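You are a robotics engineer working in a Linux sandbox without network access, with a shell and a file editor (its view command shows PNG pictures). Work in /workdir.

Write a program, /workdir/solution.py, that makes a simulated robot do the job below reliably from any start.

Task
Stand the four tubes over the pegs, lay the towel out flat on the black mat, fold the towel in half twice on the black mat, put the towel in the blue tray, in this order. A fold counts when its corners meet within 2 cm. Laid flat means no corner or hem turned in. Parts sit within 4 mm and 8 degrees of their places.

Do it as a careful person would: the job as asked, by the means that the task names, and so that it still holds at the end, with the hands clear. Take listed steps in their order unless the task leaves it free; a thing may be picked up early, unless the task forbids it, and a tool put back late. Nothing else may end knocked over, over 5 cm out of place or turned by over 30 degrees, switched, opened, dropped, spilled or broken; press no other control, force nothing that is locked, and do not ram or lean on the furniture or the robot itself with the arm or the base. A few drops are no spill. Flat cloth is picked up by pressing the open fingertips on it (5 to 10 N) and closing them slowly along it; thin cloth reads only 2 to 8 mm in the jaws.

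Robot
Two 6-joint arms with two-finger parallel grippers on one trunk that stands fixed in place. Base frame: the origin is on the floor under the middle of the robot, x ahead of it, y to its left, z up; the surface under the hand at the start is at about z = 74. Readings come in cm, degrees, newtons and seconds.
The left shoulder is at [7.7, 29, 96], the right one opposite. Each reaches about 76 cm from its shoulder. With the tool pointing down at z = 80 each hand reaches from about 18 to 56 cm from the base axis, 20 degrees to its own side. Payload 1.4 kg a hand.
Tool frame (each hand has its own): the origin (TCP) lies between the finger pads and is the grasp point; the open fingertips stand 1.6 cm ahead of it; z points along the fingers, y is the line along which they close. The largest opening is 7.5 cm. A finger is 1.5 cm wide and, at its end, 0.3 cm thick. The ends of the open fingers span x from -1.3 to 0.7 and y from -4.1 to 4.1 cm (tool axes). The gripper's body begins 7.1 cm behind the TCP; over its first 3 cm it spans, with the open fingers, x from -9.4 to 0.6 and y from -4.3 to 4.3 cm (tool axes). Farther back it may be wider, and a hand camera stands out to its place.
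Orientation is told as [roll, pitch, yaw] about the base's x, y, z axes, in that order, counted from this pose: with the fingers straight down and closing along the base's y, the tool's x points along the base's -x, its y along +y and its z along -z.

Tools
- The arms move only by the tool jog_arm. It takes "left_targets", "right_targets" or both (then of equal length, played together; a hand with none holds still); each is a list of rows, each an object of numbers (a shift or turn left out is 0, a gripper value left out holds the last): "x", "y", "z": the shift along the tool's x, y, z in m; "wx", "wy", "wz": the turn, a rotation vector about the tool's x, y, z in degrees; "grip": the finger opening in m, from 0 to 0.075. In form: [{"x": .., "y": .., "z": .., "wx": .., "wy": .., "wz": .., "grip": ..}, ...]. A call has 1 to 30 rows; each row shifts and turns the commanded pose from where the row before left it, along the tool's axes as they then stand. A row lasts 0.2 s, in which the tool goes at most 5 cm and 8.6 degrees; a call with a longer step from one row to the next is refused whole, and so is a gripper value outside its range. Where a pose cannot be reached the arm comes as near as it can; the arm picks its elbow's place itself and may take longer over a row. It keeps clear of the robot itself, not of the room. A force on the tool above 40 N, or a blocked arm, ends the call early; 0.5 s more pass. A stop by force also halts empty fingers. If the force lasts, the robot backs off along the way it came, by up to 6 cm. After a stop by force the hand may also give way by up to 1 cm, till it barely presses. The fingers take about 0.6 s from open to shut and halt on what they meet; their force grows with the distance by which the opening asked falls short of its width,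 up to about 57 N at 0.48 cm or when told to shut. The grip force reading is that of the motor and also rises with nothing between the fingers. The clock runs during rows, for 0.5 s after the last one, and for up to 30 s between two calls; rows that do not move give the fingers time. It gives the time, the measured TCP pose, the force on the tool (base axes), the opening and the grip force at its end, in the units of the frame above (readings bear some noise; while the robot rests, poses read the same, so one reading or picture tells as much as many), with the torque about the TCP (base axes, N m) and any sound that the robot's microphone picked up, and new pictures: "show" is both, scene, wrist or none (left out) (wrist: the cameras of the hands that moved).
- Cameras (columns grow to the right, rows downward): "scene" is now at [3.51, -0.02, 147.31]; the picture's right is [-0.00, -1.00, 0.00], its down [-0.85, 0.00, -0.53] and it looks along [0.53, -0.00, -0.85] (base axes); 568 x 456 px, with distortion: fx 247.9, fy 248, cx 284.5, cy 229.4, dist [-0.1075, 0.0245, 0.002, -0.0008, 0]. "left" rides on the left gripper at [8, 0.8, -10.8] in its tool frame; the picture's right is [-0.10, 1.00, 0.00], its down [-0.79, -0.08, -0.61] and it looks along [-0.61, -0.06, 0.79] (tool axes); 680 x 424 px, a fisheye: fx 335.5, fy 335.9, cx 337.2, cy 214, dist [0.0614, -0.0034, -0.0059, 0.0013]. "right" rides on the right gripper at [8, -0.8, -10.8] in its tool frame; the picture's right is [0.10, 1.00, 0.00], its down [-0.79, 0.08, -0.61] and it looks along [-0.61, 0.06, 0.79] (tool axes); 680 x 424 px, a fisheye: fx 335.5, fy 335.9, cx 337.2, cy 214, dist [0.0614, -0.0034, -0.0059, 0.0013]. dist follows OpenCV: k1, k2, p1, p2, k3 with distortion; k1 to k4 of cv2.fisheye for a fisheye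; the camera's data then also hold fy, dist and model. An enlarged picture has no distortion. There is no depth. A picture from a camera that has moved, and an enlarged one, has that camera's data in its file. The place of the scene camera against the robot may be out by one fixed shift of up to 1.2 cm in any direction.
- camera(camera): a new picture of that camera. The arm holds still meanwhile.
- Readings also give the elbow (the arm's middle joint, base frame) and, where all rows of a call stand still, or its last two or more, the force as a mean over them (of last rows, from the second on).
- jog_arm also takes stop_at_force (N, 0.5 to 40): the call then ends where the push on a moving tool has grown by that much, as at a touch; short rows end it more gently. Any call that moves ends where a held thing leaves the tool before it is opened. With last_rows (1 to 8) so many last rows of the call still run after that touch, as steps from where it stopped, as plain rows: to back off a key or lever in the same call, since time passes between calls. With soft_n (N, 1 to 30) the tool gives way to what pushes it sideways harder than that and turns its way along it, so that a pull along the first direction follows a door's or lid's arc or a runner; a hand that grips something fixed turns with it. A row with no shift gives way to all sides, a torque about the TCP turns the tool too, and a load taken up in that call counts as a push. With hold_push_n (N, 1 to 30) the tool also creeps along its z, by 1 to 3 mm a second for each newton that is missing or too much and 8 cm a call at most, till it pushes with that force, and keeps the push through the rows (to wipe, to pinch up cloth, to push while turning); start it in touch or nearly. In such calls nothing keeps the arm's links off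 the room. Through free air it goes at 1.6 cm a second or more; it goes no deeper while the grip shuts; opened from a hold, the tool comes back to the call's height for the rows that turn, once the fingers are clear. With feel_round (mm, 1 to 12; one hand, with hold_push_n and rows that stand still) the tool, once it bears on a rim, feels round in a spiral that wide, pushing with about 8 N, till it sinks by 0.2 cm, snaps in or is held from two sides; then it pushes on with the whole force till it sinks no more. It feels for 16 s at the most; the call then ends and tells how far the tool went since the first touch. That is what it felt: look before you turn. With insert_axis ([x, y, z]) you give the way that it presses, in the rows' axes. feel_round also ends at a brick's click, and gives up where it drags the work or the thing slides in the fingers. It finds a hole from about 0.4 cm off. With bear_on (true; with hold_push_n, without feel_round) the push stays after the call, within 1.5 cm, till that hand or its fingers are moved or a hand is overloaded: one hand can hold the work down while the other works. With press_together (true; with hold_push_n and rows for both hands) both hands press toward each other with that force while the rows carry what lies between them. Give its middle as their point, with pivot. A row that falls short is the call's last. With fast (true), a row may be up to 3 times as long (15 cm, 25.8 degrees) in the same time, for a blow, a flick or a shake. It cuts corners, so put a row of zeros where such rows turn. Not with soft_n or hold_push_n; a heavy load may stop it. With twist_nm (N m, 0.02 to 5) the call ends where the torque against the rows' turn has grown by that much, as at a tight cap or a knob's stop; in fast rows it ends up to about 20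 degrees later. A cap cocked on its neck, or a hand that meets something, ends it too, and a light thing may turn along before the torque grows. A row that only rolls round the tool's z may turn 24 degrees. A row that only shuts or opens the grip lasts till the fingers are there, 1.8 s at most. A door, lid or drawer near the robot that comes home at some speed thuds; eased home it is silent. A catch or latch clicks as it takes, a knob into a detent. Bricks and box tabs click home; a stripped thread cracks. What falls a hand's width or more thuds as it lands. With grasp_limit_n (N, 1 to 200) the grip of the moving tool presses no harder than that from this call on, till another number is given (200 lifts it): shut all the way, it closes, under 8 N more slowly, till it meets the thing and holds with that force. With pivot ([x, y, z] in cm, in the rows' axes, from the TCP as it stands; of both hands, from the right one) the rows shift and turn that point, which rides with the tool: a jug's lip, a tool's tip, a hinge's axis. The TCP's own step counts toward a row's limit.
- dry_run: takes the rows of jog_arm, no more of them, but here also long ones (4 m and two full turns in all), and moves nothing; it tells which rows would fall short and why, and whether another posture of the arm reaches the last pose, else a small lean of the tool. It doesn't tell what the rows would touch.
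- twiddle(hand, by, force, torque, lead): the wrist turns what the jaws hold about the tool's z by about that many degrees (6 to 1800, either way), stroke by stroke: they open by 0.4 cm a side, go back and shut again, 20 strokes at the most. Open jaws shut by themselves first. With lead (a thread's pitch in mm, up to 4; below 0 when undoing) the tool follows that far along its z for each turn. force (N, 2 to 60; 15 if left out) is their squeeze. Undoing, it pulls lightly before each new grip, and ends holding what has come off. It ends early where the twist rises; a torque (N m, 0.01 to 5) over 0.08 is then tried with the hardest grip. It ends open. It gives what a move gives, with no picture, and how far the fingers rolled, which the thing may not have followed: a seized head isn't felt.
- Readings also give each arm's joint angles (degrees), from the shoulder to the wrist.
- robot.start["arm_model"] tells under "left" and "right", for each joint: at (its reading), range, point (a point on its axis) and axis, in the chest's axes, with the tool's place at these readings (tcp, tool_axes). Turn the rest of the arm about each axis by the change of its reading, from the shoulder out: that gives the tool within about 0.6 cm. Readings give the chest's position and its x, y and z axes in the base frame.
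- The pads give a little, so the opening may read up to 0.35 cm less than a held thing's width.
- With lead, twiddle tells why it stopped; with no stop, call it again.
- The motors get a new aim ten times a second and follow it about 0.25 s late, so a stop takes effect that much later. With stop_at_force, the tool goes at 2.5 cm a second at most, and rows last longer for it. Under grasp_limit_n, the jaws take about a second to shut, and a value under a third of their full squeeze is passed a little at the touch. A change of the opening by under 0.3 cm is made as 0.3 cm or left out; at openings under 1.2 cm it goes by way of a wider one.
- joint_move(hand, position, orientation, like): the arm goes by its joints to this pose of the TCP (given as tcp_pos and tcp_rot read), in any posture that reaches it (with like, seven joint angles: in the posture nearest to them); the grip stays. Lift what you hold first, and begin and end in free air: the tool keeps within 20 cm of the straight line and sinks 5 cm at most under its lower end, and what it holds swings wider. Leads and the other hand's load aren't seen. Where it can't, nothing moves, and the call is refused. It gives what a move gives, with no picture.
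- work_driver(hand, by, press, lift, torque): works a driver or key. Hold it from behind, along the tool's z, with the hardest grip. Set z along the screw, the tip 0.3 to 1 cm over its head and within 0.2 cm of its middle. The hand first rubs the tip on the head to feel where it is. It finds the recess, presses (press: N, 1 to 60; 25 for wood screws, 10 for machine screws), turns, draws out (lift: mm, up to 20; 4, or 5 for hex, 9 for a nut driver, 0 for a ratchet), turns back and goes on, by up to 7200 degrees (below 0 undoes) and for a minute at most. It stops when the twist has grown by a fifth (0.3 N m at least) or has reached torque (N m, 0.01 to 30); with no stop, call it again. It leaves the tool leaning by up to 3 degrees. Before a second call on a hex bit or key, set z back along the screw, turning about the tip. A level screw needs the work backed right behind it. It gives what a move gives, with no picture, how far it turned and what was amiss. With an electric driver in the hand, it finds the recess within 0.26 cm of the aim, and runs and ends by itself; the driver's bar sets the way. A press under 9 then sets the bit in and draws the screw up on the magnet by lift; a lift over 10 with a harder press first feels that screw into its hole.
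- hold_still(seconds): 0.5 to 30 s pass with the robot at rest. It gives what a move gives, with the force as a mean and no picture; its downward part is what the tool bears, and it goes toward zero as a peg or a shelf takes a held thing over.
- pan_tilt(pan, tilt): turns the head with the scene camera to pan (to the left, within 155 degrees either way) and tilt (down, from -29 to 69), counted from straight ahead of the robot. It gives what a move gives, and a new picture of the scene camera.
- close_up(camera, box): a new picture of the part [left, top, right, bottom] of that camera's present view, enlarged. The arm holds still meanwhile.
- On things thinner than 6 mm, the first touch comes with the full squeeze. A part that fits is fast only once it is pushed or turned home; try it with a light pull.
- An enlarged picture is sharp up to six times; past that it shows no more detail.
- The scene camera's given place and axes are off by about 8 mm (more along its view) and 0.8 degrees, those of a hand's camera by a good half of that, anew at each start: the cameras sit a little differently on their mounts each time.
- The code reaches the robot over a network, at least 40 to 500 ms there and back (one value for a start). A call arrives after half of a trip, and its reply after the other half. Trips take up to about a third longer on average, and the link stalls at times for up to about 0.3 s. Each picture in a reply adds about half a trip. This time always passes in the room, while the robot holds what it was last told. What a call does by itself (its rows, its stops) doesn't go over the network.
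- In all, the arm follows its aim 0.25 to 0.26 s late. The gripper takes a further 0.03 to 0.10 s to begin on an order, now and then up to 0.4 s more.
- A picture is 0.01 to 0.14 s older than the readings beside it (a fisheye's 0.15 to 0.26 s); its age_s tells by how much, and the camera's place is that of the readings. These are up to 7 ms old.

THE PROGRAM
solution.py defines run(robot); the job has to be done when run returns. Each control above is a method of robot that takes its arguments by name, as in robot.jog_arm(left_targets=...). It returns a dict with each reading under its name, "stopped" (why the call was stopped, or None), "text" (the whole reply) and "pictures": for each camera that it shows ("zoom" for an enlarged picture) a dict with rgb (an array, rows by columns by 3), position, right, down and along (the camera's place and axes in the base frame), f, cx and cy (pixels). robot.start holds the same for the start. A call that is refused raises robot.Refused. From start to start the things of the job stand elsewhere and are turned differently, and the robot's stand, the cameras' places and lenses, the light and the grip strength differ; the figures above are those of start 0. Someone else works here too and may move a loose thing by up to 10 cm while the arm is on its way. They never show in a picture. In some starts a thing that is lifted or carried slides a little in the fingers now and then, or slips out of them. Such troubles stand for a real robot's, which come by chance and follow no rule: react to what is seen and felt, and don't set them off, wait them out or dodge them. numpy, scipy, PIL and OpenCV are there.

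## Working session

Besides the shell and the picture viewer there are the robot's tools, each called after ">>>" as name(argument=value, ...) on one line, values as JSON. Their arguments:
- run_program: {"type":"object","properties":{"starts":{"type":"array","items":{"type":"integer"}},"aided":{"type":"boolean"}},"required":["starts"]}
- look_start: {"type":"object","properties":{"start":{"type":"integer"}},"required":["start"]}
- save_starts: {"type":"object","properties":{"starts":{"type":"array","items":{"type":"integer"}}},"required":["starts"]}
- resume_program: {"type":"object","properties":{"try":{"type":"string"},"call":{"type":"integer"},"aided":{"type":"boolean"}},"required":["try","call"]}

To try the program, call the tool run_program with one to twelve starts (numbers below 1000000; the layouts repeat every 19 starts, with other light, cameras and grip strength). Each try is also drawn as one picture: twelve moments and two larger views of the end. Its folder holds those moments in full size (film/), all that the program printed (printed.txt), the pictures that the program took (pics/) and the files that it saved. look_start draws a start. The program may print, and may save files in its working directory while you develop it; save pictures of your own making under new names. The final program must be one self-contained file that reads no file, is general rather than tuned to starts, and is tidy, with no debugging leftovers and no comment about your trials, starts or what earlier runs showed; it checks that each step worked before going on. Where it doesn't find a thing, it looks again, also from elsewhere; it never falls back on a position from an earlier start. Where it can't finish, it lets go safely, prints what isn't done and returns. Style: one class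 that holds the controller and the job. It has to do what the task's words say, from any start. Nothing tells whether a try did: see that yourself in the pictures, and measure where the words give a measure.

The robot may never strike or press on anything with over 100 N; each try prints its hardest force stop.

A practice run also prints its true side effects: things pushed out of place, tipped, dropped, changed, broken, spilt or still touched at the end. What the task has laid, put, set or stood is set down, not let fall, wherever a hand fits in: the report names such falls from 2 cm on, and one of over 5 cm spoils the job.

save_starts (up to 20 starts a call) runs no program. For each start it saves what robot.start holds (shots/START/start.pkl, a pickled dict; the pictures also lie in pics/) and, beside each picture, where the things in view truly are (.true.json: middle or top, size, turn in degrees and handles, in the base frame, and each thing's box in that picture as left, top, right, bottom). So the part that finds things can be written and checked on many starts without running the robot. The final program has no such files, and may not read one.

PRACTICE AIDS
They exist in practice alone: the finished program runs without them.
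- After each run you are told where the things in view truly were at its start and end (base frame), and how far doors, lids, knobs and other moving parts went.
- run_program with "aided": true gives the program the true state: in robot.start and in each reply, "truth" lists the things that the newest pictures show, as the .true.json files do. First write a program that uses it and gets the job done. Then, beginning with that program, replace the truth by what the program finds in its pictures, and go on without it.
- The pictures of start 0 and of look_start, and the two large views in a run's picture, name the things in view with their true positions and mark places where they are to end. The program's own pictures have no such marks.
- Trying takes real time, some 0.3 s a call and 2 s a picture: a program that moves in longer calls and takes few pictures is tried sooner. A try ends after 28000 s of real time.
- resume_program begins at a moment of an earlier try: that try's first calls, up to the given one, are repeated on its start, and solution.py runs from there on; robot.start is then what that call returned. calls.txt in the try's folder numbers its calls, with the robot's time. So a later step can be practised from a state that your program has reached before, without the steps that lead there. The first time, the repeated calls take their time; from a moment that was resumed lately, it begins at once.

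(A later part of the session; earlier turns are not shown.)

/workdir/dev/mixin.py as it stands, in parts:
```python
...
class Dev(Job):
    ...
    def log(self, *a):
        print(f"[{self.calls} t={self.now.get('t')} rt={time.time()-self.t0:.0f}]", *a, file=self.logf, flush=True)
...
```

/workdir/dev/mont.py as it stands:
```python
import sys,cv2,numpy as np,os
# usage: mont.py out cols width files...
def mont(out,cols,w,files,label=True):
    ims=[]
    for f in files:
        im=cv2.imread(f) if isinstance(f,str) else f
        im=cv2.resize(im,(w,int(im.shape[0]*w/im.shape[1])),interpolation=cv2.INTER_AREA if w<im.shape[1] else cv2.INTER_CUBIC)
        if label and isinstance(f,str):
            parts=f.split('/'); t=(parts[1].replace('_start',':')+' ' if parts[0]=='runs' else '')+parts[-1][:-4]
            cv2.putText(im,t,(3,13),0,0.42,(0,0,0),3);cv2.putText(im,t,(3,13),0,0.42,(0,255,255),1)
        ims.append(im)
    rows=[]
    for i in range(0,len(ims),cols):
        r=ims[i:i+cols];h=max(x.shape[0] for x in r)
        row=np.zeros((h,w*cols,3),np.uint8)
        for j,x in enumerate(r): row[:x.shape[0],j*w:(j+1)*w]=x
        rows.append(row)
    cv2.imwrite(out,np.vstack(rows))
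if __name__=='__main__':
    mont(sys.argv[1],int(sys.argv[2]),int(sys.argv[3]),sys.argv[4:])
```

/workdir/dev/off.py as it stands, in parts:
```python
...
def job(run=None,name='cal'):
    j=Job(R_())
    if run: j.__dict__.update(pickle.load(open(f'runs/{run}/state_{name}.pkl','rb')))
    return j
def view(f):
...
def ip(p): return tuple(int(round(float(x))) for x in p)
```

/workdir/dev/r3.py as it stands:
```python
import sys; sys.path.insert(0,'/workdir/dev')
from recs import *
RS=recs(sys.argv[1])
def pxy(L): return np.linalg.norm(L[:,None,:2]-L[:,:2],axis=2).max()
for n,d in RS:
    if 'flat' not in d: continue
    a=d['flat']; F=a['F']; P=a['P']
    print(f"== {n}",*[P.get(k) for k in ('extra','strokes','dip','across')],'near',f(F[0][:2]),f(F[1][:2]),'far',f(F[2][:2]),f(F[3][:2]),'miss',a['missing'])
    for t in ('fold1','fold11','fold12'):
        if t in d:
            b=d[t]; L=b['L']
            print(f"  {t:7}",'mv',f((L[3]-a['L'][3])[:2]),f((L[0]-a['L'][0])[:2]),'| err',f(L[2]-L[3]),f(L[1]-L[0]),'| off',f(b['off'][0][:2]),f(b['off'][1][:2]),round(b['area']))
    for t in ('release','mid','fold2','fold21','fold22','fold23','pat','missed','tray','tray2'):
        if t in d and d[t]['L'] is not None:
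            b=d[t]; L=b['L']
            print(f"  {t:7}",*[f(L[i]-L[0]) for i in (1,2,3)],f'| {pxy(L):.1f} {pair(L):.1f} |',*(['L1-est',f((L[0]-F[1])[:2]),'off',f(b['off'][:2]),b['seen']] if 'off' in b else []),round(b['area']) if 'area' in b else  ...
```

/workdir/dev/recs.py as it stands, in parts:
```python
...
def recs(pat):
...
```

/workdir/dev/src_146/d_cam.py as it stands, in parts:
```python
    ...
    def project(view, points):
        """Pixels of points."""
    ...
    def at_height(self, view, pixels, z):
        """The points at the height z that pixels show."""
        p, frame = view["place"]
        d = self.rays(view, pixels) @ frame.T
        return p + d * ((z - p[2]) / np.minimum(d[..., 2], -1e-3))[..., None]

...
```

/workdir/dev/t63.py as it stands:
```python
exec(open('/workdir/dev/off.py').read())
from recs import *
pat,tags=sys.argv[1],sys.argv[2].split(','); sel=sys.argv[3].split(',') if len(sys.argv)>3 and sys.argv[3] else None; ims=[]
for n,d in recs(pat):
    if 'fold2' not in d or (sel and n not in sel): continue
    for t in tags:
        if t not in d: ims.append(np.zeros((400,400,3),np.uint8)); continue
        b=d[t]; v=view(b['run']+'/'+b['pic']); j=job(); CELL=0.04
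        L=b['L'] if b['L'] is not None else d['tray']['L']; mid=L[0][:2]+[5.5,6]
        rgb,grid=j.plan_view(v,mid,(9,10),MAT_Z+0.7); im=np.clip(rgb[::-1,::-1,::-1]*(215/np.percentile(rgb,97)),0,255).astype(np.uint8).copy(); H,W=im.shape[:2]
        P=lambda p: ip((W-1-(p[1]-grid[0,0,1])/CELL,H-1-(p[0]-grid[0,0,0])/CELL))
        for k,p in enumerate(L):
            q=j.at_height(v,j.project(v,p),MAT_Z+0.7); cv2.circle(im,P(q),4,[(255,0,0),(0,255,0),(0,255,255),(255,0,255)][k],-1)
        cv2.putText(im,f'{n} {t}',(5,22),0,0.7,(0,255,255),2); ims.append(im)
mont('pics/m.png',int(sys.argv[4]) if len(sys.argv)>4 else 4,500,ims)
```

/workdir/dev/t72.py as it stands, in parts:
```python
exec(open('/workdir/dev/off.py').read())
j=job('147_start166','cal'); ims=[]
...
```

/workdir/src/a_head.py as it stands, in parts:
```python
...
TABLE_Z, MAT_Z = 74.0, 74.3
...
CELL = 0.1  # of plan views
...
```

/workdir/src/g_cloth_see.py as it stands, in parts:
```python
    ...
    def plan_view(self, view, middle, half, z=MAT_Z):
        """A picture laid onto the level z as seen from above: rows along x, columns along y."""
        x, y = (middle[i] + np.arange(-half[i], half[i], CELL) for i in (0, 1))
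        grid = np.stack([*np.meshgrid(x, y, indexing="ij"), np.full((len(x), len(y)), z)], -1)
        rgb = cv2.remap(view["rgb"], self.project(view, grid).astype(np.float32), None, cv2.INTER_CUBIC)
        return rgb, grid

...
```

View /workdir/pics/m.png

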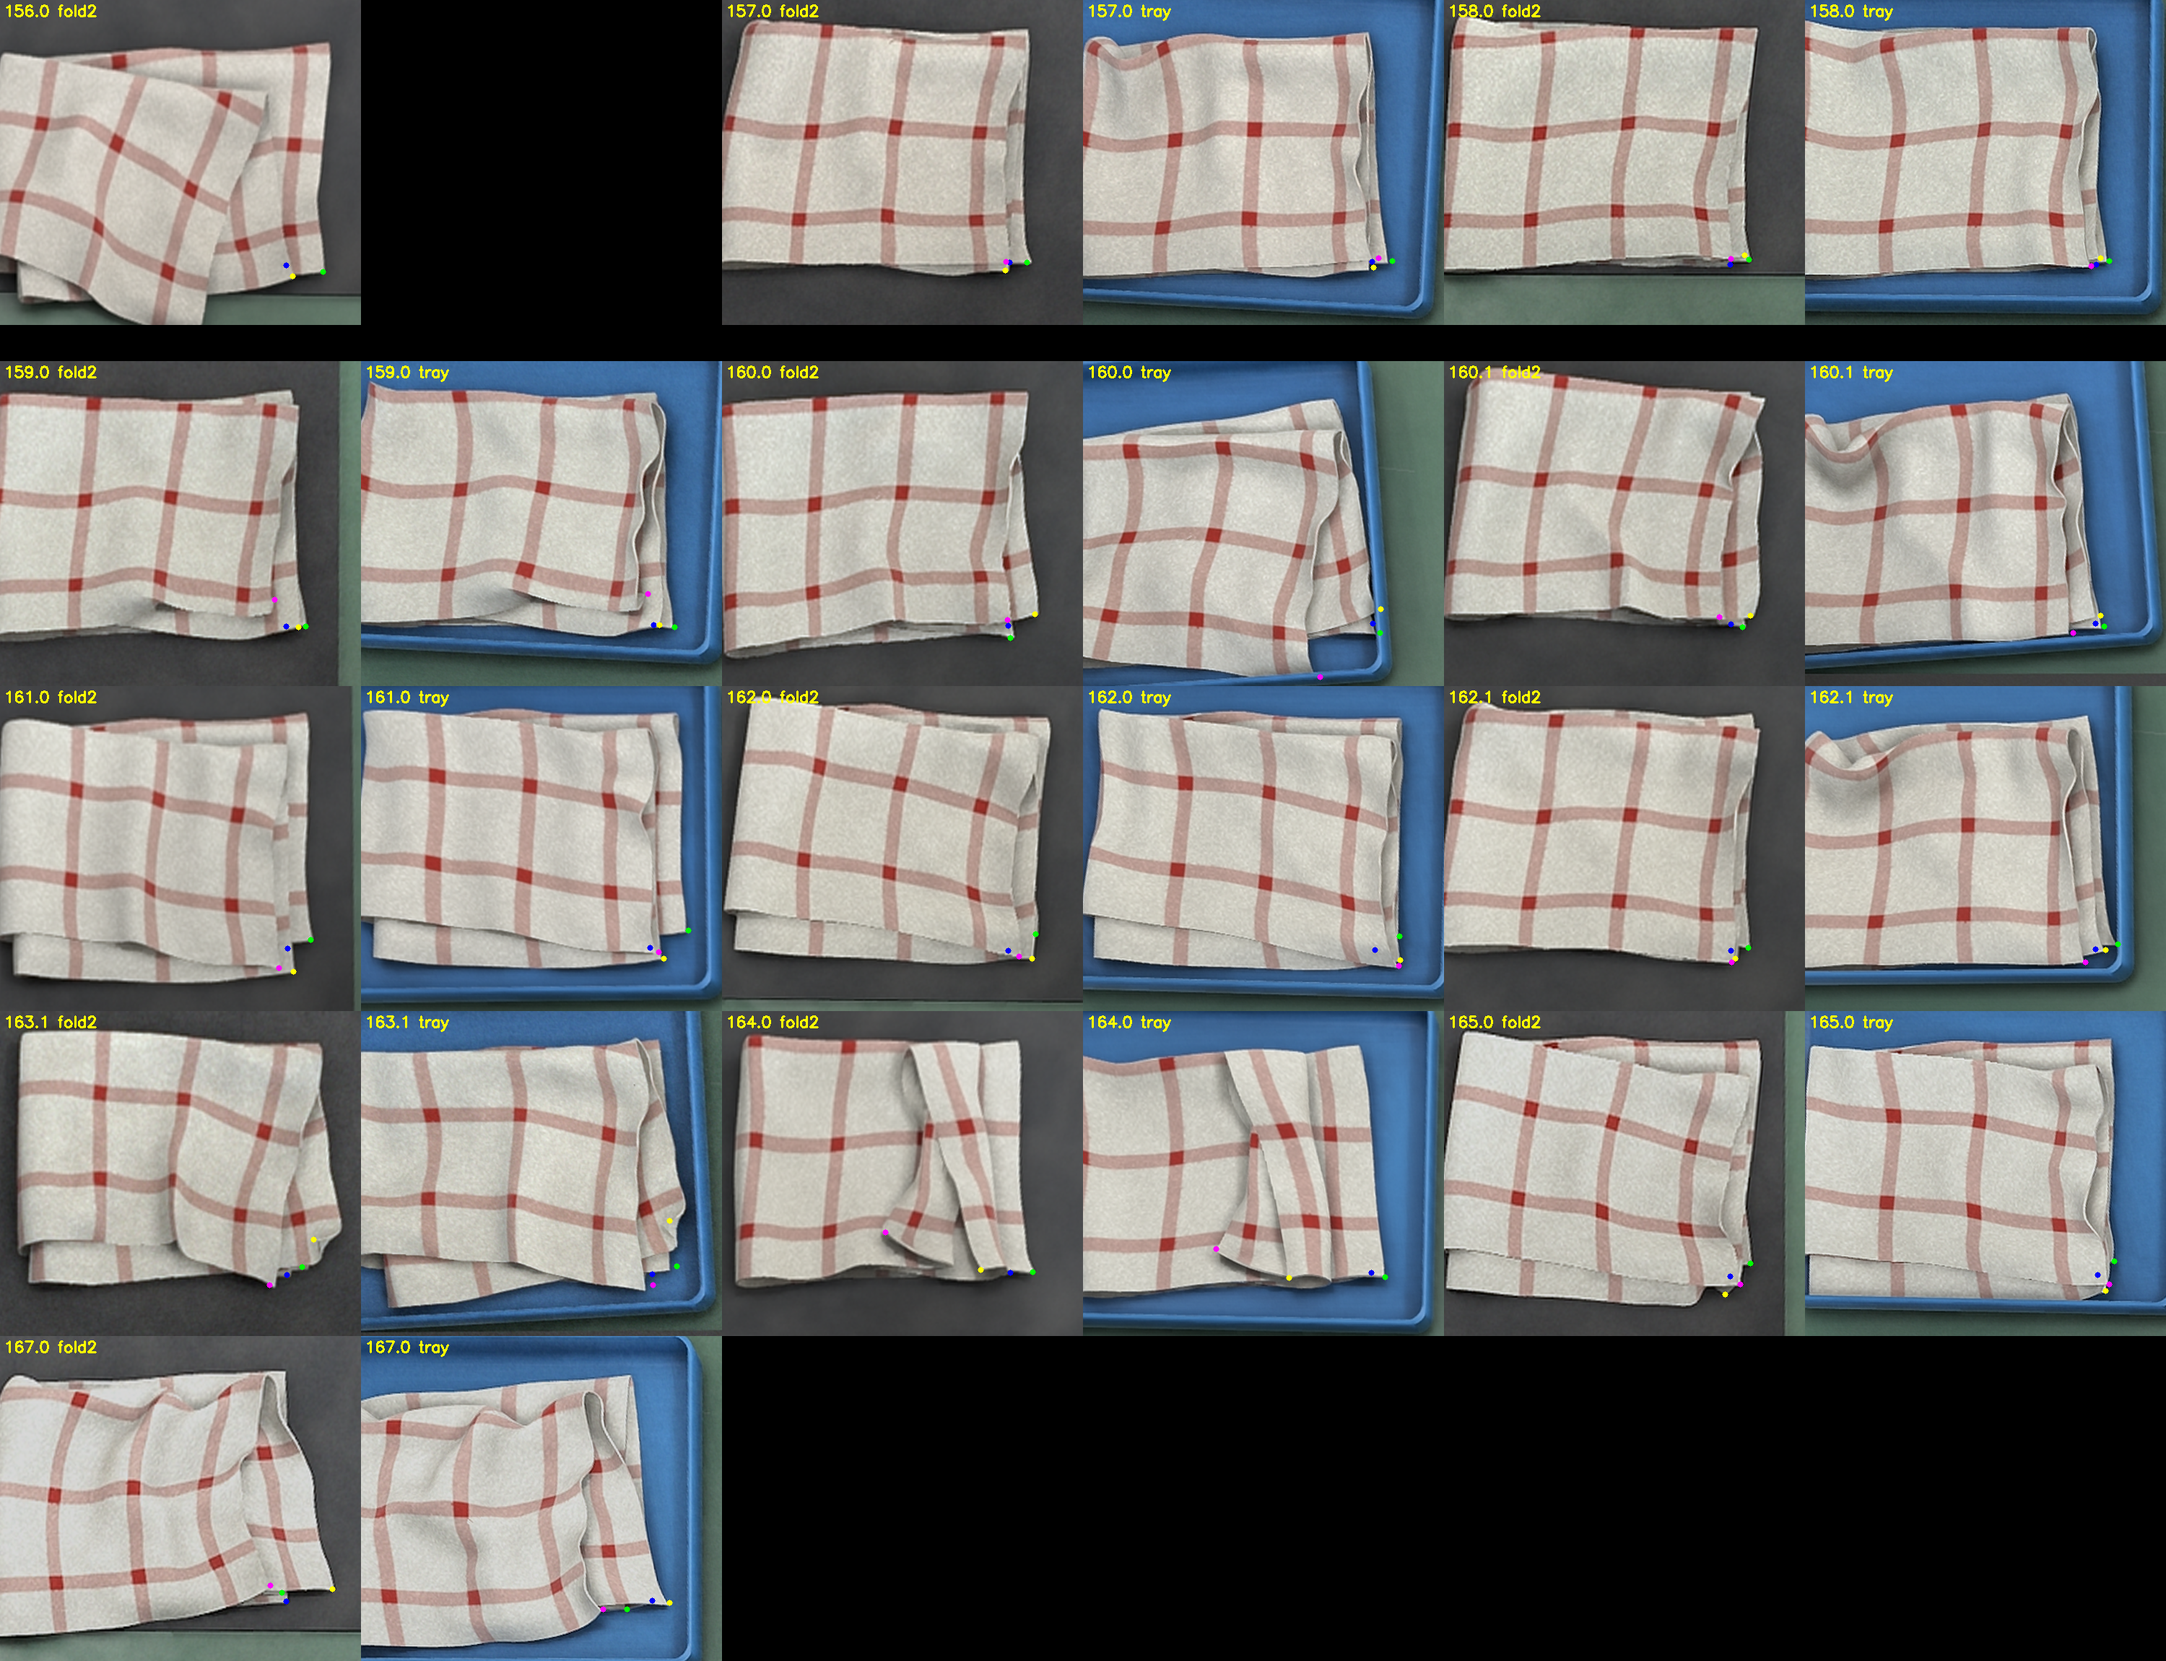

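```bash
cd /workdir; cp -r src dev/src_147; for r in $(ls runs | cut -c1-3 | sort -u | tail -32); do n=$(cat runs/${r}*/log.txt 2>/dev/null | grep -c '"tag": "fold2"'); t=$(cat runs/${r}*/log.txt 2>/dev/null| grep -c '"tag": "tray"'); echo -n "$r:$n/$t "; done; echo; grep -h ' REC ' runs/141*/log.txt | head -8 | cut -c1-420; cat dev/sub.py
```

```text
116:0/0 117:0/0 118:0/0 119:0/0 120:0/0 121:0/0 122:0/0 123:0/0 124:0/0 125:0/0 126:0/0 127:0/0 128:0/0 129:1/0 130:18/0 131:0/0 132:16/11 133:0/0 134:0/0 135:0/0 136:0/0 137:0/0 138:0/0 139:0/0 140:0/0 141:15/12 142:0/0 143:0/0 144:0/0 145:0/0 146:0/0 147:13/12 
[170 t=240.5 rt=279] REC {"tag": "heap", "round": 0, "P": {"bias": -0.3, "short": [2.1, 2.9], "targets": [-0.7, 0.4], "extra": 3.4}, "pic": "v/0170_left", "L": null, "heap": [50.72, 32.37, 76.5], "seen": [50.37, 32.62, 76.5]}
[368 t=636.0 rt=1037] REC {"tag": "flat", "round": 0, "P": {"bias": -0.3, "short": [2.1, 2.9], "targets": [-0.7, 0.4], "extra": 3.4}, "pic": "v/0368_scene_z", "L": [[30.67, -15.82, 75.3], [55.08, -16.93, 74.6], [55.96, 16.58, 74.4], [30.35, 17.08, 74.8]], "F": [[30.55, 16.87, 74.3], [30.55, -16.17, 74.3], [56.46, 16.65, 74.3], [55.33, -16.78, 74.3]], "m": [3.3, 2.45, 2.25, 1.6], "missing": [-0.21, 0.41, 0.21, -0.21]}
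[384 t=656.7 rt=1061] REC {"tag": "base", "round": 0, "P": {"bias": -0.3, "short": [2.1, 2.9], "targets": [-0.7, 0.4], "extra": 3.4}, "pic": "v/0384_scene_z", "L": [[30.47, -15.52, 75.3], [53.18, -16.03, 76.8], [53.96, 16.17, 75.2], [31.55, 17.89, 74.7]], "near": [[31.67, 17.46, 74.3], [30.43, -15.78, 74.3]]}
[386 t=659.8 rt=1067] REC {"tag": "base", "round": 0, "P": {"bias": -0.3, "short": [2.1, 2.9], "targets": [-0.7, 0.4], "extra": 3.4}, "pic": "v/0386_scene_z", "L": [[30.47, -15.52, 75.3], [43.47, -15.57, 82.8], [43.56, 16.63, 82.4], [31.55, 17.89, 74.7]], "near": [[31.66, 17.48, 74.3], [30.45, -15.77, 74.3]]}
[410 t=696.9 rt=1117] REC {"tag": "fold1", "round": 0, "P": {"bias": -0.3, "short": [2.1, 2.9], "targets": [-0.7, 0.4], "extra": 3.4}, "pic": "v/0410_scene_z", "L": [[30.47, -15.72, 75.0], [30.77, -15.12, 75.0], [32.05, 16.99, 75.4], [31.55, 17.89, 74.7]], "TL": [32.01, 17.37, 74.3], "TR": [31.21, -15.35, 74.3], "off": [[1.03, -0.43, -0.0], [0.34, 0.13, 0.0]], "area": 426.74}
[423 t=715.5 rt=1140] REC {"tag": "fold11", "round": 0, "P": {"bias": -0.3, "short": [2.1, 2.9], "targets": [-0.7, 0.4], "extra": 3.4}, "pic": "v/0423_scene_z", "L": [[30.47, -15.72, 75.0], [30.87, -15.11, 75.1], [31.15, 16.79, 75.8], [31.55, 17.89, 74.7]], "TL": [31.0, 17.34, 74.3], "TR": [31.21, -15.36, 74.3], "off": [[0.02, -0.46, 0.0], [0.35, 0.12, 0.0]], "area": 417.81}
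[443 t=746.5 rt=1191] REC {"tag": "release", "round": 0, "P": {"bias": -0.3, "short": [2.1, 2.9], "targets": [-0.7, 0.4], "extra": 3.4}, "pic": "v/0443_scene_z", "L": [[30.47, -15.72, 74.9], [31.08, -16.01, 74.9], [33.87, -15.7, 74.7], [31.17, -14.21, 78.2]]}
[461 t=772.7 rt=1225] REC {"tag": "mid", "round": 0, "P": {"bias": -0.3, "short": [2.1, 2.9], "targets": [-0.7, 0.4], "extra": 3.4}, "pic": "v/0461_scene_z", "L": [[30.47, -15.72, 74.9], [31.08, -16.01, 74.9], [33.77, -15.7, 74.7], [30.58, -15.92, 75.1]]}
def sub(f,a,b):
    s=open(f).read(); assert s.count(a)==1,(f,a,s.count(a)); open(f,'w').write(s.replace(a,b))
def method(f,name,new):
    s=open(f).read(); a=s.index(f'    def {name}(')
    if s[:a].endswith('    @staticmethod\n'): a-=len('    @staticmethod\n')
    import re
    m=re.search(r'\n\n    (def |@|# ---)',s[a+20:]); b=len(s) if not m else a+20+m.start()+2
    open(f,'w').write(s[:a]+new.strip('\n')+('\n\n' if new.strip() else '')+s[b:])
```

```bash
cd /workdir; python3 dev/r3.py '141*' | grep -v "release\|mid " | cut -c1-150 | head -110; python3 dev/t63.py '141*' fold2,tray '' 6
```

```text
== 144.0 3.4 None None None near (30.6,16.9) (30.6,-16.2) far (56.5,16.6) (55.3,-16.8) miss [-0.21  0.41  0.21 -0.21]
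  fold1   mv ( 1.2, 0.8) (-0.2, 0.1) | err ( 0.5,-0.9, 0.7) ( 0.3, 0.6, 0.0) | off ( 1.0,-0.4) ( 0.3, 0.1) 427
  fold11  mv ( 1.2, 0.8) (-0.2, 0.1) | err (-0.4,-1.1, 1.1) ( 0.4, 0.6, 0.1) | off ( 0.0,-0.5) ( 0.3, 0.1) 418
  fold2   ( 0.5,-0.2, 0.0) ( 2.5, 0.2,-0.1) (-0.4, 0.5, 0.3) | 2.9 2.9 | L1-est (-0.1, 0.5) off ( 0.1, 0.7) 1.0 215
  tray    ( 0.5,-0.1, 0.1) ( 2.8, 0.8,-0.1) (-1.3, 1.8,-0.3) | 4.2 4.2 | 228
  tray2   ( 0.5,-0.1, 0.1) ( 2.8, 0.8,-0.1) (-1.3, 1.8,-0.3) | 4.2 4.2 | 
== 144.1 3.4 None None None near (29.4,16.8) (28.0,-16.4) far (54.4,15.1) (53.3,-18.4) miss [0.03 0.19 0.52 0.13]
  fold1   mv ( 0.4, 0.4) ( 0.3, 0.1) | err ( 0.0,-1.6, 0.4) ( 0.5,-0.9, 0.0) | off ( 0.1,-0.4) (-0.0,-0.6) 428
  fold2   ( 0.4,-1.1,-0.2) ( 0.8,-1.0,-0.2) ( 0.3,-0.6, 0.6) | 1.3 1.3 | L1-est (-0.2, 0.5) off ( 0.5,-0.0) 1.0 224
== 145.0 3.4 None None None near (31.7,11.9) (29.2,-21.1) far (57.1, 9.0) (54.7,-23.9) miss [ 0.13  0.53  0.17 -0.24]
== 145.1 3.4 None None None near (31.4,12.6) (31.1,-20.9) far (57.0,11.2) (56.3,-21.9) miss [ 0.75  0.45  0.67 -0.47]
  fold1   mv (-0.6, 0.0) ( 0.0,-0.3) | err ( 0.9,-0.8, 0.4) (-0.1,-0.3, 0.5) | off ( 1.3,-0.9) (-0.3,-0.1) 443
  fold11  mv (-0.7, 0.0) ( 0.0,-0.3) | err (-0.5,-1.2, 0.5) (-0.1,-0.7, 0.4) | off (-0.1,-1.2) (-0.3,-0.4) 439
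  fold2   ( 0.1,-1.0, 0.0) ( 0.6, 0.7, 0.4) ( 0.8, 1.2, 1.0) | 2.3 2.5 | L1-est (-0.2, 0.3) off ( 0.6, 1.3) 1.0 222
  tray    ( 0.1,-0.9, 0.1) ( 0.4, 1.5, 0.5) ( 0.6, 1.8, 1.0) | 2.7 2.9 | 224
  tray2   ( 0.1,-0.9, 0.1) ( 0.4, 1.5, 0.5) ( 0.6, 1.8, 1.0) | 2.7 2.9 | 
== 146.0 3.4 None None None near (31.0,19.2) (30.4,-13.9) far (56.8,18.3) (55.8,-14.9) miss [0.52 0.44 0.14 0.23]
  fold1   mv (-0.5, 0.2) (-0.1,-0.1) | err (-0.8,-1.0,-0.5) (-0.3,-0.6, 1.0) | off (-0.5,-0.7) (-0.9,-0.6) 455
  fold11  mv (-0.5, 0.2) (-0.1,-0.1) | err (-0.6,-1.0,-0.4) ( 0.5,-0.9, 0.8) | off (-0.4,-0.7) (-0.3,-0.7) 452
  fold2   ( 0.3,-1.1, 0.2) (-0.2,-0.6, 1.1) ( 1.9, 0.3, 0.8) | 2.3 2.3 | L1-est (-0.1, 0.5) off ( 0.0, 1.2) 1.0 235
  tray    ( 0.3,-1.0, 0.3) (-0.1, 0.4, 1.0) ( 0.5, 2.1, 1.0) | 3.1 3.2 | 240
  tray2   ( 0.3,-1.0, 0.3) (-0.1, 0.4, 1.0) ( 0.5, 2.1, 1.0) | 3.1 3.2 | 
== 146.1 3.4 None None None near (31.1,19.2) (32.1,-14.0) far (56.8,18.5) (57.8,-14.2) miss [0.74 0.07 0.45 0.34]
  fold1   mv (-1.0,-0.1) (-0.1, 0.0) | err (-0.8,-1.2,-0.2) ( 0.5,-0.2, 1.2) | off (-0.1,-0.7) (-0.3,-0.2) 437
  fold2   (-0.3,-0.4, 0.5) (-0.3,-0.2, 0.6) ( 1.5, 0.7, 0.8) | 2.1 2.1 | L1-est ( 0.0, 0.1) off ( 0.5, 1.3) 1.0 233
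  tray    (-0.3,-0.2, 0.5) (-0.4, 0.8, 0.8) ( 1.7, 2.0, 0.7) | 3.0 3.0 | 236
  tray2   (-0.3,-0.2, 0.5) (-0.4, 0.8, 0.8) ( 1.7, 2.0, 0.7) | 3.0 3.0 | 
== 148.0 3.4 None None None near (30.3,17.5) (31.8,-15.0) far (55.8,18.4) (57.5,-14.8) miss [ 0.22  0.35  0.42 -0.25]
  fold1   mv (-0.2, 0.2) ( 0.0, 0.0) | err (-0.2, 0.8, 0.8) ( 0.3,-0.1, 0.9) | off ( 0.1, 0.3) (-0.2,-0.1) 416
  fold2   (-0.7,-0.4, 0.4) ( 0.8,-1.2, 0.7) ( 0.1, 1.5, 0.9) | 2.8 2.8 | L1-est ( 0.3,-0.2) off ( 0.2, 1.3) 1.0 212
  tray    (-0.5,-0.3, 1.5) ( 0.8,-0.9, 2.1) (-0.2, 0.9, 1.4) | 2.1 2.4 | 214
  tray2   (-0.5,-0.3, 1.5) ( 0.8,-0.9, 2.1) (-0.2, 0.9, 1.4) | 2.1 2.4 | 
== 149.0 3.4 None None None near (29.4,19.9) (30.1,-13.7) far (54.7,19.2) (55.8,-14.0) miss [0.17 0.7  0.44 0.5 ]
  fold1   mv ( 0.0, 0.1) ( 0.3, 0.0) | err ( 0.0,-0.2, 0.4) (18.7, 8.4,-0.8) | off ( 1.0,-0.2) (-0.8, 0.2) 483
== 149.1 3.4 None None None near (29.4,18.9) (28.7,-14.2) far (55.3,17.9) (54.4,-15.4) miss [-0.07  0.56 -0.11 -0.27]
  fold1   mv (-0.1, 0.0) (-0.2,-0.3) | err ( 0.3,-0.3, 1.5) (-0.4,-0.7, 0.3) | off ( 0.1,-0.5) (-0.3,-0.7) 439
  fold2   (-0.3,-1.2, 0.4) ( 4.4, 2.0, 0.0) (-0.4, 1.1, 1.9) | 5.6 5.6 | L1-est ( 0.1,-0.0) off (-0.1, 0.6) 1.0 215
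  tray    (-1.4,-0.8, 0.5) ( 4.1,-1.3,-0.4) ( 1.3, 6.2, 0.4) | 8.1 8.1 | 230
  tray2   (-1.4,-0.8, 0.5) ( 4.1,-1.3,-0.4) ( 1.3, 6.2, 0.4) | 8.1 8.1 | 
== 150.0 3.4 None None None near (31.1,16.7) (31.6,-16.2) far (56.3,16.6) (56.5,-16.4) miss [-0.18  0.49  0.48 -0.14]
  fold1   mv (-0.4,-0.1) ( 0.8,-1.0) | err (-0.1,-0.5, 0.1) (-1.9,-0.1, 0.5) | off ( 0.0,-0.5) (-2.5,-0.4) 444
  fold11  mv (-0.4,-0.1) ( 0.9,-0.9) | err (-0.4,-1.2, 0.0) ( 1.7,-0.6, 0.4) | off (-0.2,-1.1) ( 0.8,-0.8) 427
  fold12  mv (-0.4,-0.1) ( 0.8,-0.9) | err (-0.4,-1.2, 0.0) ( 0.7,-0.6, 0.4) | off (-0.2,-1.1) (-0.0,-0.8) 430
  fold2   ( 0.3,-0.6, 0.2) (-0.1,-1.7, 0.4) (-0.2,-0.6, 1.1) | 1.7 1.7 | L1-est ( 0.6,-0.3) off ( 0.1,-0.2) 1.0 221
  tray    ( 0.1,-0.6, 0.2) (-0.2,-1.5, 0.7) (-0.8,-0.3, 1.5) | 1.5 1.7 | 215
  tray2   ( 0.1,-0.6, 0.2) (-0.2,-1.5, 0.7) (-0.8,-0.3, 1.5) | 1.5 1.7 | 
== 151.0 3.4 None None None near (27.6,20.1) (29.4,-13.1) far (53.5,21.6) (55.6,-11.5) miss [ 0.51 -0.19  0.3   0.52]
  fold1   mv ( 0.2,-0.5) ( 1.7,-1.0) | err (-1.2,-0.2, 0.2) (-0.1, 0.6, 0.9) | off (-0.2,-0.1) (-0.9, 0.2) 448
  fold11  mv ( 0.2,-0.5) ( 1.7,-1.0) | err (-1.2,-0.2, 0.2) ( 1.2, 0.6, 1.2) | off (-0.2,-0.1) ( 0.0, 0.1) 445
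  fold2   ( 0.7, 0.2, 0.2) (-1.0,-1.0, 0.0) (-0.5, 1.4, 0.6) | 2.5 2.5 | L1-est ( 1.7,-1.4) off (-1.9,-1.4) 0.73 232
  tray    ( 0.8, 0.1, 0.2) (-0.8,-1.4, 0.0) (-0.3, 0.9, 1.0) | 2.4 2.6 | 230
  tray2   ( 0.8, 0.1, 0.2) (-0.8,-1.4, 0.0) (-0.3, 0.9, 1.0) | 2.4 2.6 | 
== 151.1 3.4 None None None near (28.6,19.4) (27.2,-14.1) far (53.6,17.5) (52.9,-15.9) miss [ 0.32  0.37  0.44 -0.28]
  fold1   mv ( 0.0, 0.3) ( 0.3,-0.2) | err ( 0.3,-0.3, 1.0) ( 2.0,-0.2, 0.1) | off ( 0.4,-0.5) ( 1.6, 0.2) 422
  fold11  mv ( 0.0, 0.3) ( 0.3,-0.2) | err ( 0.4,-0.4, 0.9) (-0.3, 0.1, 0.3) | off ( 0.4,-0.6) (-0.4, 0.2) 432
  fold2   ( 0.0,-0.6, 0.2) (-0.3, 0.0, 0.2) ( 0.9, 0.4, 0.7) | 1.3 1.4 | L1-est (-0.1, 0.5) off (-0.4, 0.7) 1.0 212
  tray    (-0.1,-0.4, 0.2) (-0.4, 0.3, 0.2) ( 0.5, 0.1, 0.8) | 0.9 1.1 | 197
  tray2   (-0.1,-0.4, 0.2) (-0.4, 0.3, 0.2) ( 0.5, 0.1, 0.8) | 0.9 1.1 | 
== 152.0 3.4 None None None near (31.9,17.8) (31.8,-15.7) far (57.1,16.4) (57.0,-16.3) miss [ 0.22  0.79  0.6  -0.15]
  fold1   mv (-0.2, 0.1) (-0.4, 0.0) | err ( 0.6,-1.8, 0.7) ( 0.2,-0.9, 0.0) | off ( 0.7,-1.1) (-0.2,-0.3) 441
  fold11  mv (-0.2, 0.1) (-0.3,-0.1) | err ( 0.4,-2.1, 1.0) ( 0.2,-0.8, 0.1) | off ( 0.3,-1.2) (-0.2,-0.3) 438
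  fold2   (-0.0,-1.0, 0.0) ( 0.4,-0.2, 0.1) (-0.1,-0.2, 0.5) | 1.0 1.0 | L1-est (-0.2,-0.0) off ( 0.0,-0.3) 1.0 211
  tray    (-0.3,-0.5, 0.4) ( 0.0, 1.1, 0.2) (-1.2, 1.8, 0.5) | 2.5 2.5 | 216
  tray2   (-0.3,-0.5, 0.4) ( 0.0, 1.1, 0.2) (-1.2, 1.8, 0.5) | 2.5 2.5 | 
== 153.0 3.4 None None None near (31.5,11.2) (29.3,-21.7) far (57.2, 9.2) (54.9,-23.8) miss [ 0.28  0.41 -0.09  0.36]
  fold1   mv (-0.1, 0.1) ( 0.0,-0.2) | err (-1.2,-0.2, 1.0) (-0.1,-1.5, 0.6) | off (-0.8,-0.4) (-0.5,-0.7) 434
  fold11  mv (-0.1, 0.2) ( 0.0,-0.2) | err (-0.4,-0.3, 1.0) ( 0.2,-1.4, 0.5) | off (-0.0,-0.2) (-0.3,-0.7) 436
  fold2   (-0.3,-1.3, 0.0) ( 0.2,-1.1, 0.7) ( 0.1, 0.7, 0.7) | 2.0 2.2 | L1-est (-0.1, 0.3) off (-0.2, 0.9) 1.0 216
  tray    (-0.4,-1.4, 0.1) ( 0.2,-1.1, 0.7) (-1.7, 2.8, 0.1) | 4.4 4.4 | 225
  tray2   (-0.4,-1.4, 0.1) ( 0.2,-1.1, 0.7) (-1.7, 2.8, 0.1) | 4.4 4.4 | 
== 153.1 3.4 None None None near (30.9,12.1) (31.1,-21.2) far (56.5,11.2) (56.8,-21.9) miss [ 0.64  0.58  0.2  -0.3 ]
  fold1   mv (-0.6, 0.1) ( 0.0,-0.5) | err (-0.2,-0.9, 1.2) (-0.1,-0.6, 0.2) | off (-0.5,-0.8) (-0.3,-0.6) 440
  fold11  mv (-0.6, 0.1) ( 0.0,-0.5) | err ( 0.2,-0.8, 1.1) (-0.1,-0.6, 0.1) | off (-0.1,-0.7) (-0.3,-0.6) 439
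  fold2   (-0.1,-0.6, 0.2) ( 0.3, 0.3, 0.4) (-0.4, 2.2, 0.1) | 2.8 2.8 | L1-est ( 0.1,-0.1) off (-0.5, 2.1) 0.82 217
== 154.0 3.4 None None None near (32.6,17.5) (31.5,-15.6) far (58.3,15.5) (56.9,-17.1) miss [ 0.12  0.42  0.45 -0.07]
== 154.1 3.4 None None None near (31.9,17.9) (31.9,-15.5) far (57.4,16.9) (57.3,-16.1) miss [ 0.53  0.34  0.57 -0.43]
  fold1   mv ( 0.1, 0.2) ( 0.4,-0.1) | err (-0.2,-2.0, 0.5) ( 0.3,-0.6, 0.1) | off ( 0.3,-1.2) ( 0.4, 0.1) 462
  fold2   ( 0.8,-0.9,-0.1) (-0.2, 1.0,-0.3) (-0.7, 2.0, 0.2) | 3.3 3.3 | L1-est ( 0.1, 0.1) off (-0.7, 2.2) 1.0 233
== 155.0 3.4 None None None near (30.0,16.2) (30.2,-17.1) far (55.4,15.7) (55.5,-17.5) miss [ 0.64  0.36  0.68 -0.19]
  fold1   mv ( 0.3, 0.6) (-0.2, 0.2) | err (-1.5,-1.6, 0.4) (-0.1,-0.6, 0.2) | off (-1.3,-0.8) (-0.5,-0.1) 431
  fold11  mv ( 0.3, 0.6) (-0.2, 0.2) | err (-0.0,-1.2, 0.2) (-0.1,-0.6, 0.2) | off ( 0.1,-0.6) (-0.4,-0.1) 433
  fold2   (-0.1,-1.0, 0.1) (-0.3,-0.8, 0.2) ( 0.9, 0.5, 0.7) | 1.8 1.9 | L1-est (-0.2, 0.3) off ( 0.6,-0.0) 1.55 214
  tray    (-0.1,-0.5, 1.6) ( 0.0,-0.4, 1.6) ( 0.5, 0.8, 1.3) | 1.4 1.7 | 215
  tray2   (-0.1,-0.5, 1.6) ( 0.0,-0.4, 1.6) ( 0.5, 0.8, 1.3) | 1.4 1.7 | 
```

View /workdir/pics/m.png

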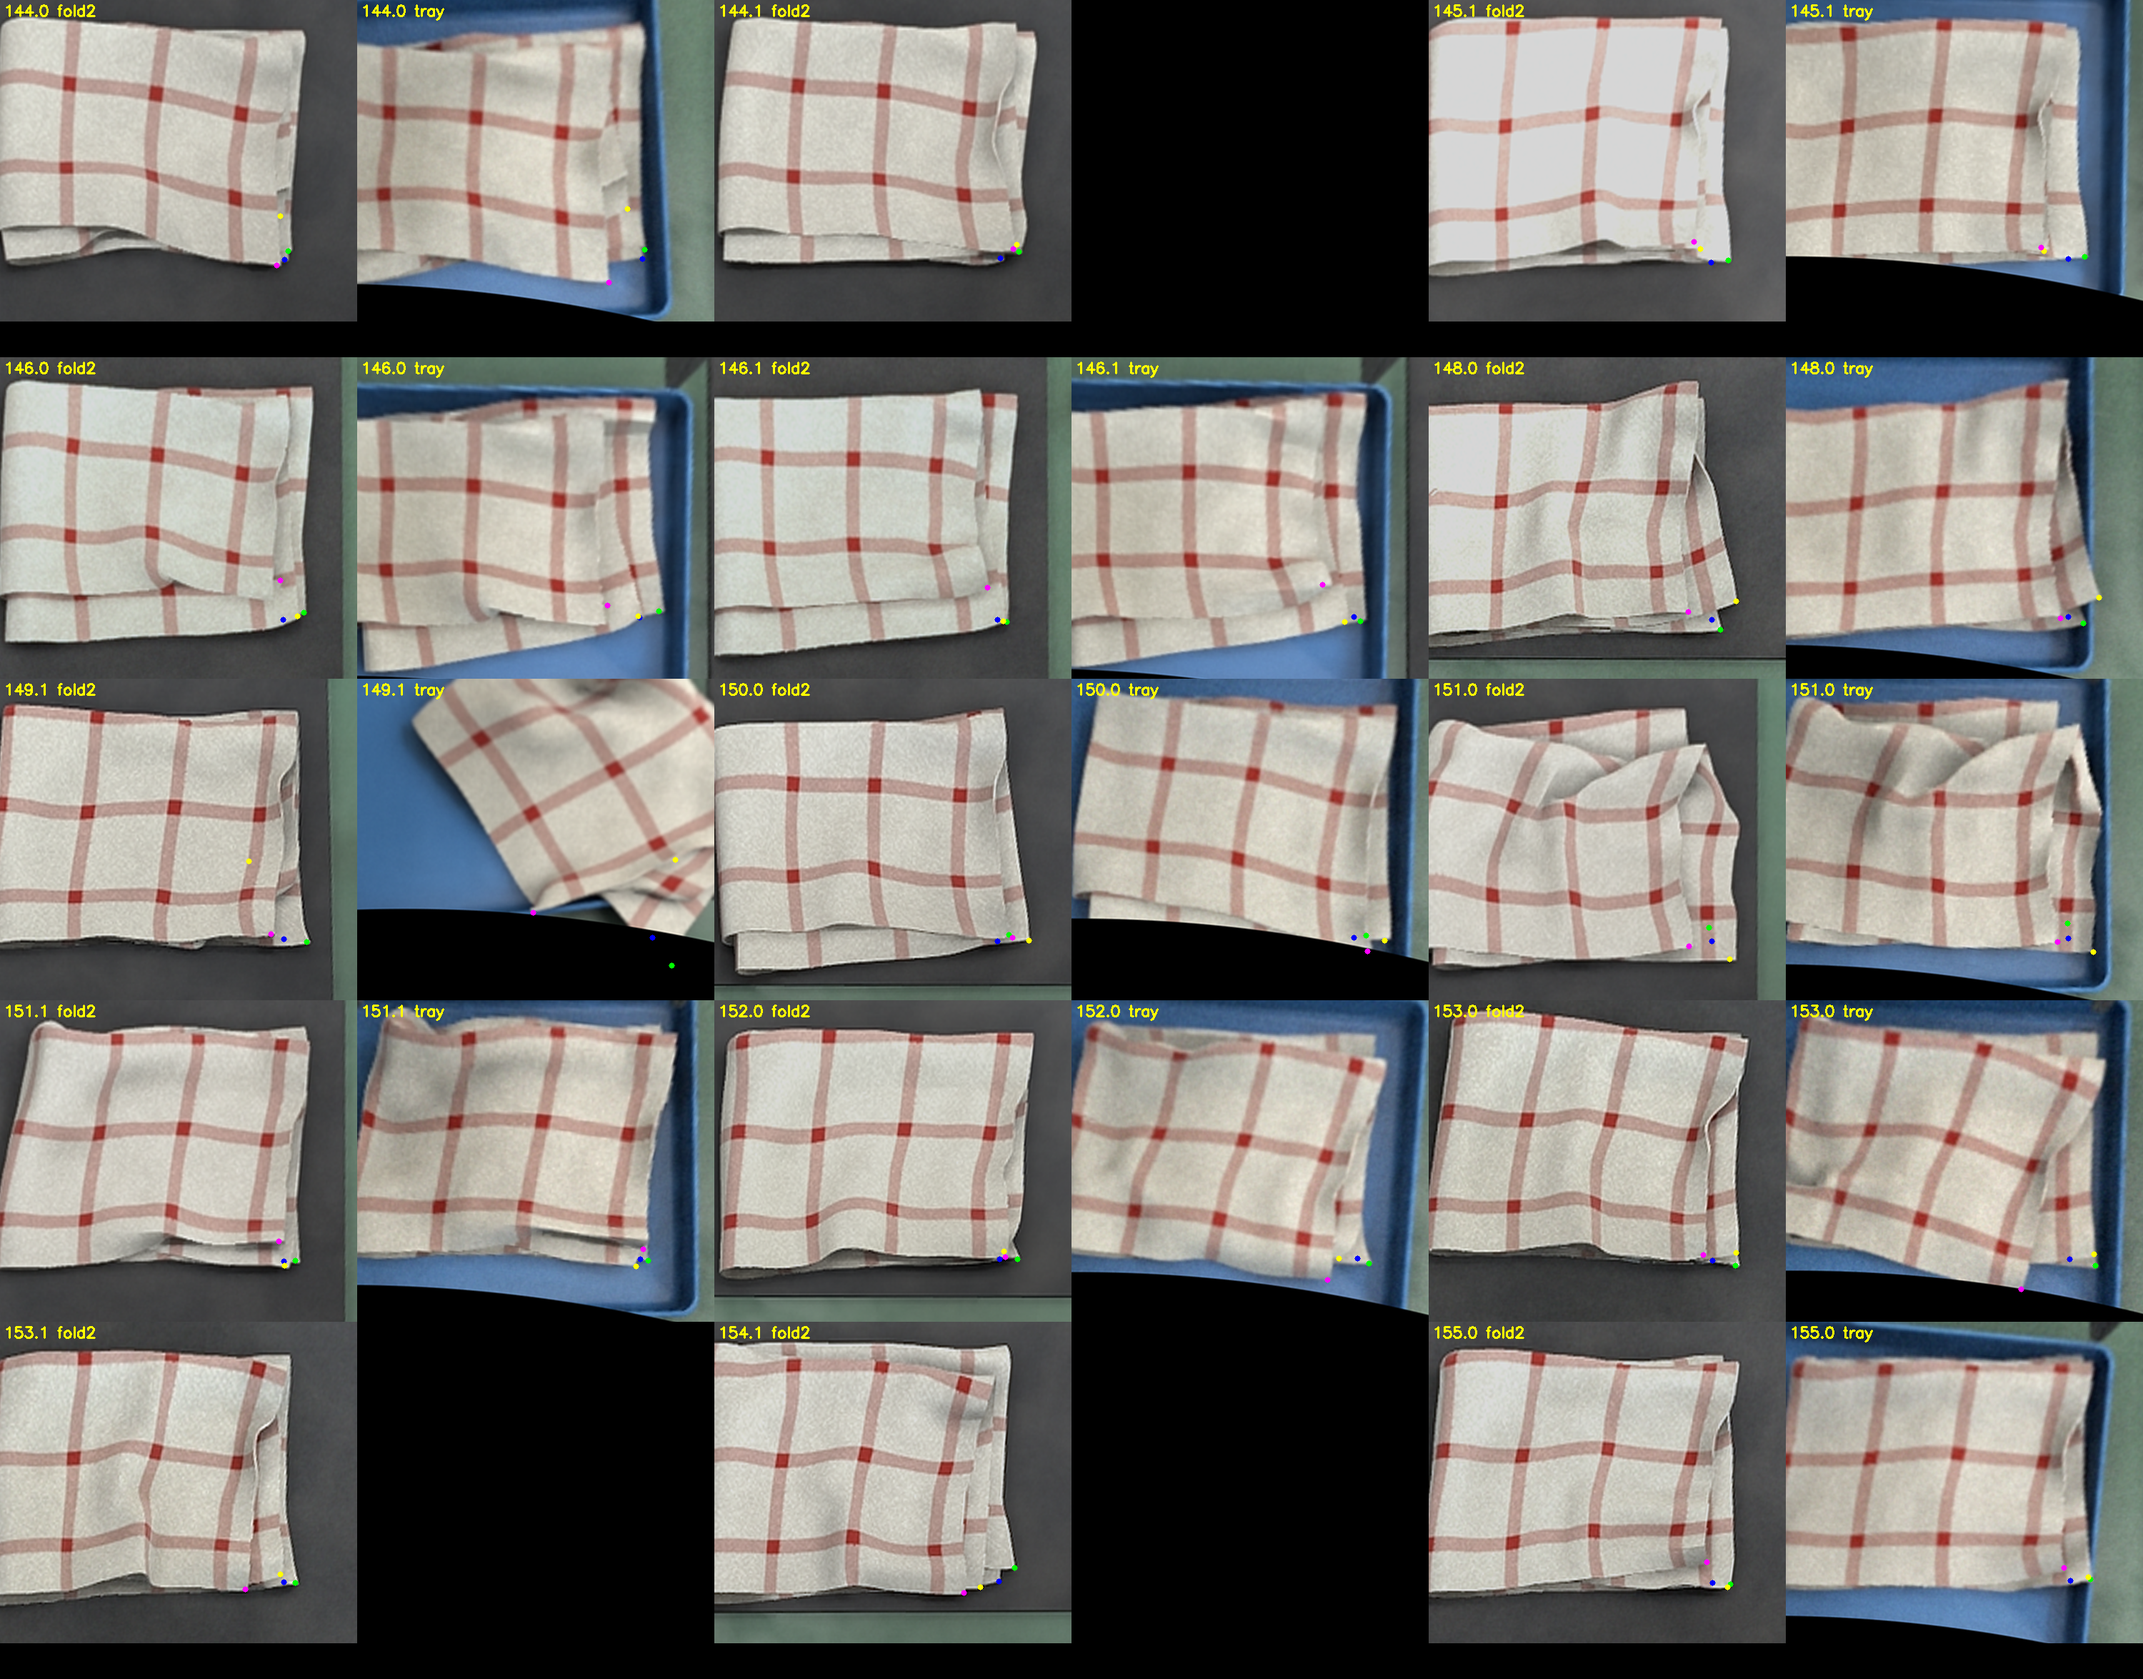

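```bash
cd /workdir; cat > dev/t80.py <<'E'
exec(open('/workdir/dev/off.py').read())
from recs import *
ims=[]; CELL=0.04
for pat,tag in (('141*','fold2'),('147*','fold2'),('147*','tray')):
  for n,d in recs(pat):
    if tag not in d or n in ('156.0','164.0','151.0'): continue
    b=d[tag]; v=view(b['run']+'/'+b['pic']); j=job(); L=b['L']; mid=L[3][:2]+[1.5,3]
    rgb,grid=j.plan_view(v,mid,(4,5),MAT_Z+0.9); rgb=rgb[::-1,::-1]
    im=np.clip(rgb[...,::-1]*(215/np.percentile(rgb,97)),0,255).astype(np.uint8).copy(); H,W=im.shape[:2]
    r=np.log(np.maximum(rgb[...,0],1)); e=ndimage.gaussian_filter(r,(1.5,6),order=(1,0))
    g=cv2.cvtColor(np.clip(128+e*6000,0,255).astype(np.uint8),cv2.COLOR_GRAY2BGR)
    P=lambda p: ip((W-1-(p[1]-grid[0,0,1])/CELL,H-1-(p[0]-grid[0,0,0])/CELL))
    q=j.at_height(v,j.project(v,L[3]),MAT_Z+0.9)
    for x in (im,g): cv2.circle(x,P(q),3,(255,0,255),-1)
    cv2.putText(im,f'{n} {d["flat"]["m"][0]} {v["f"]:.0f}',(5,16),0,0.5,(255,0,0),1); ims.append(np.hstack([im,g]))
mont('pics/m.png',5,500,ims)
E
python3 dev/t80.py
```

```text
(no output)
```

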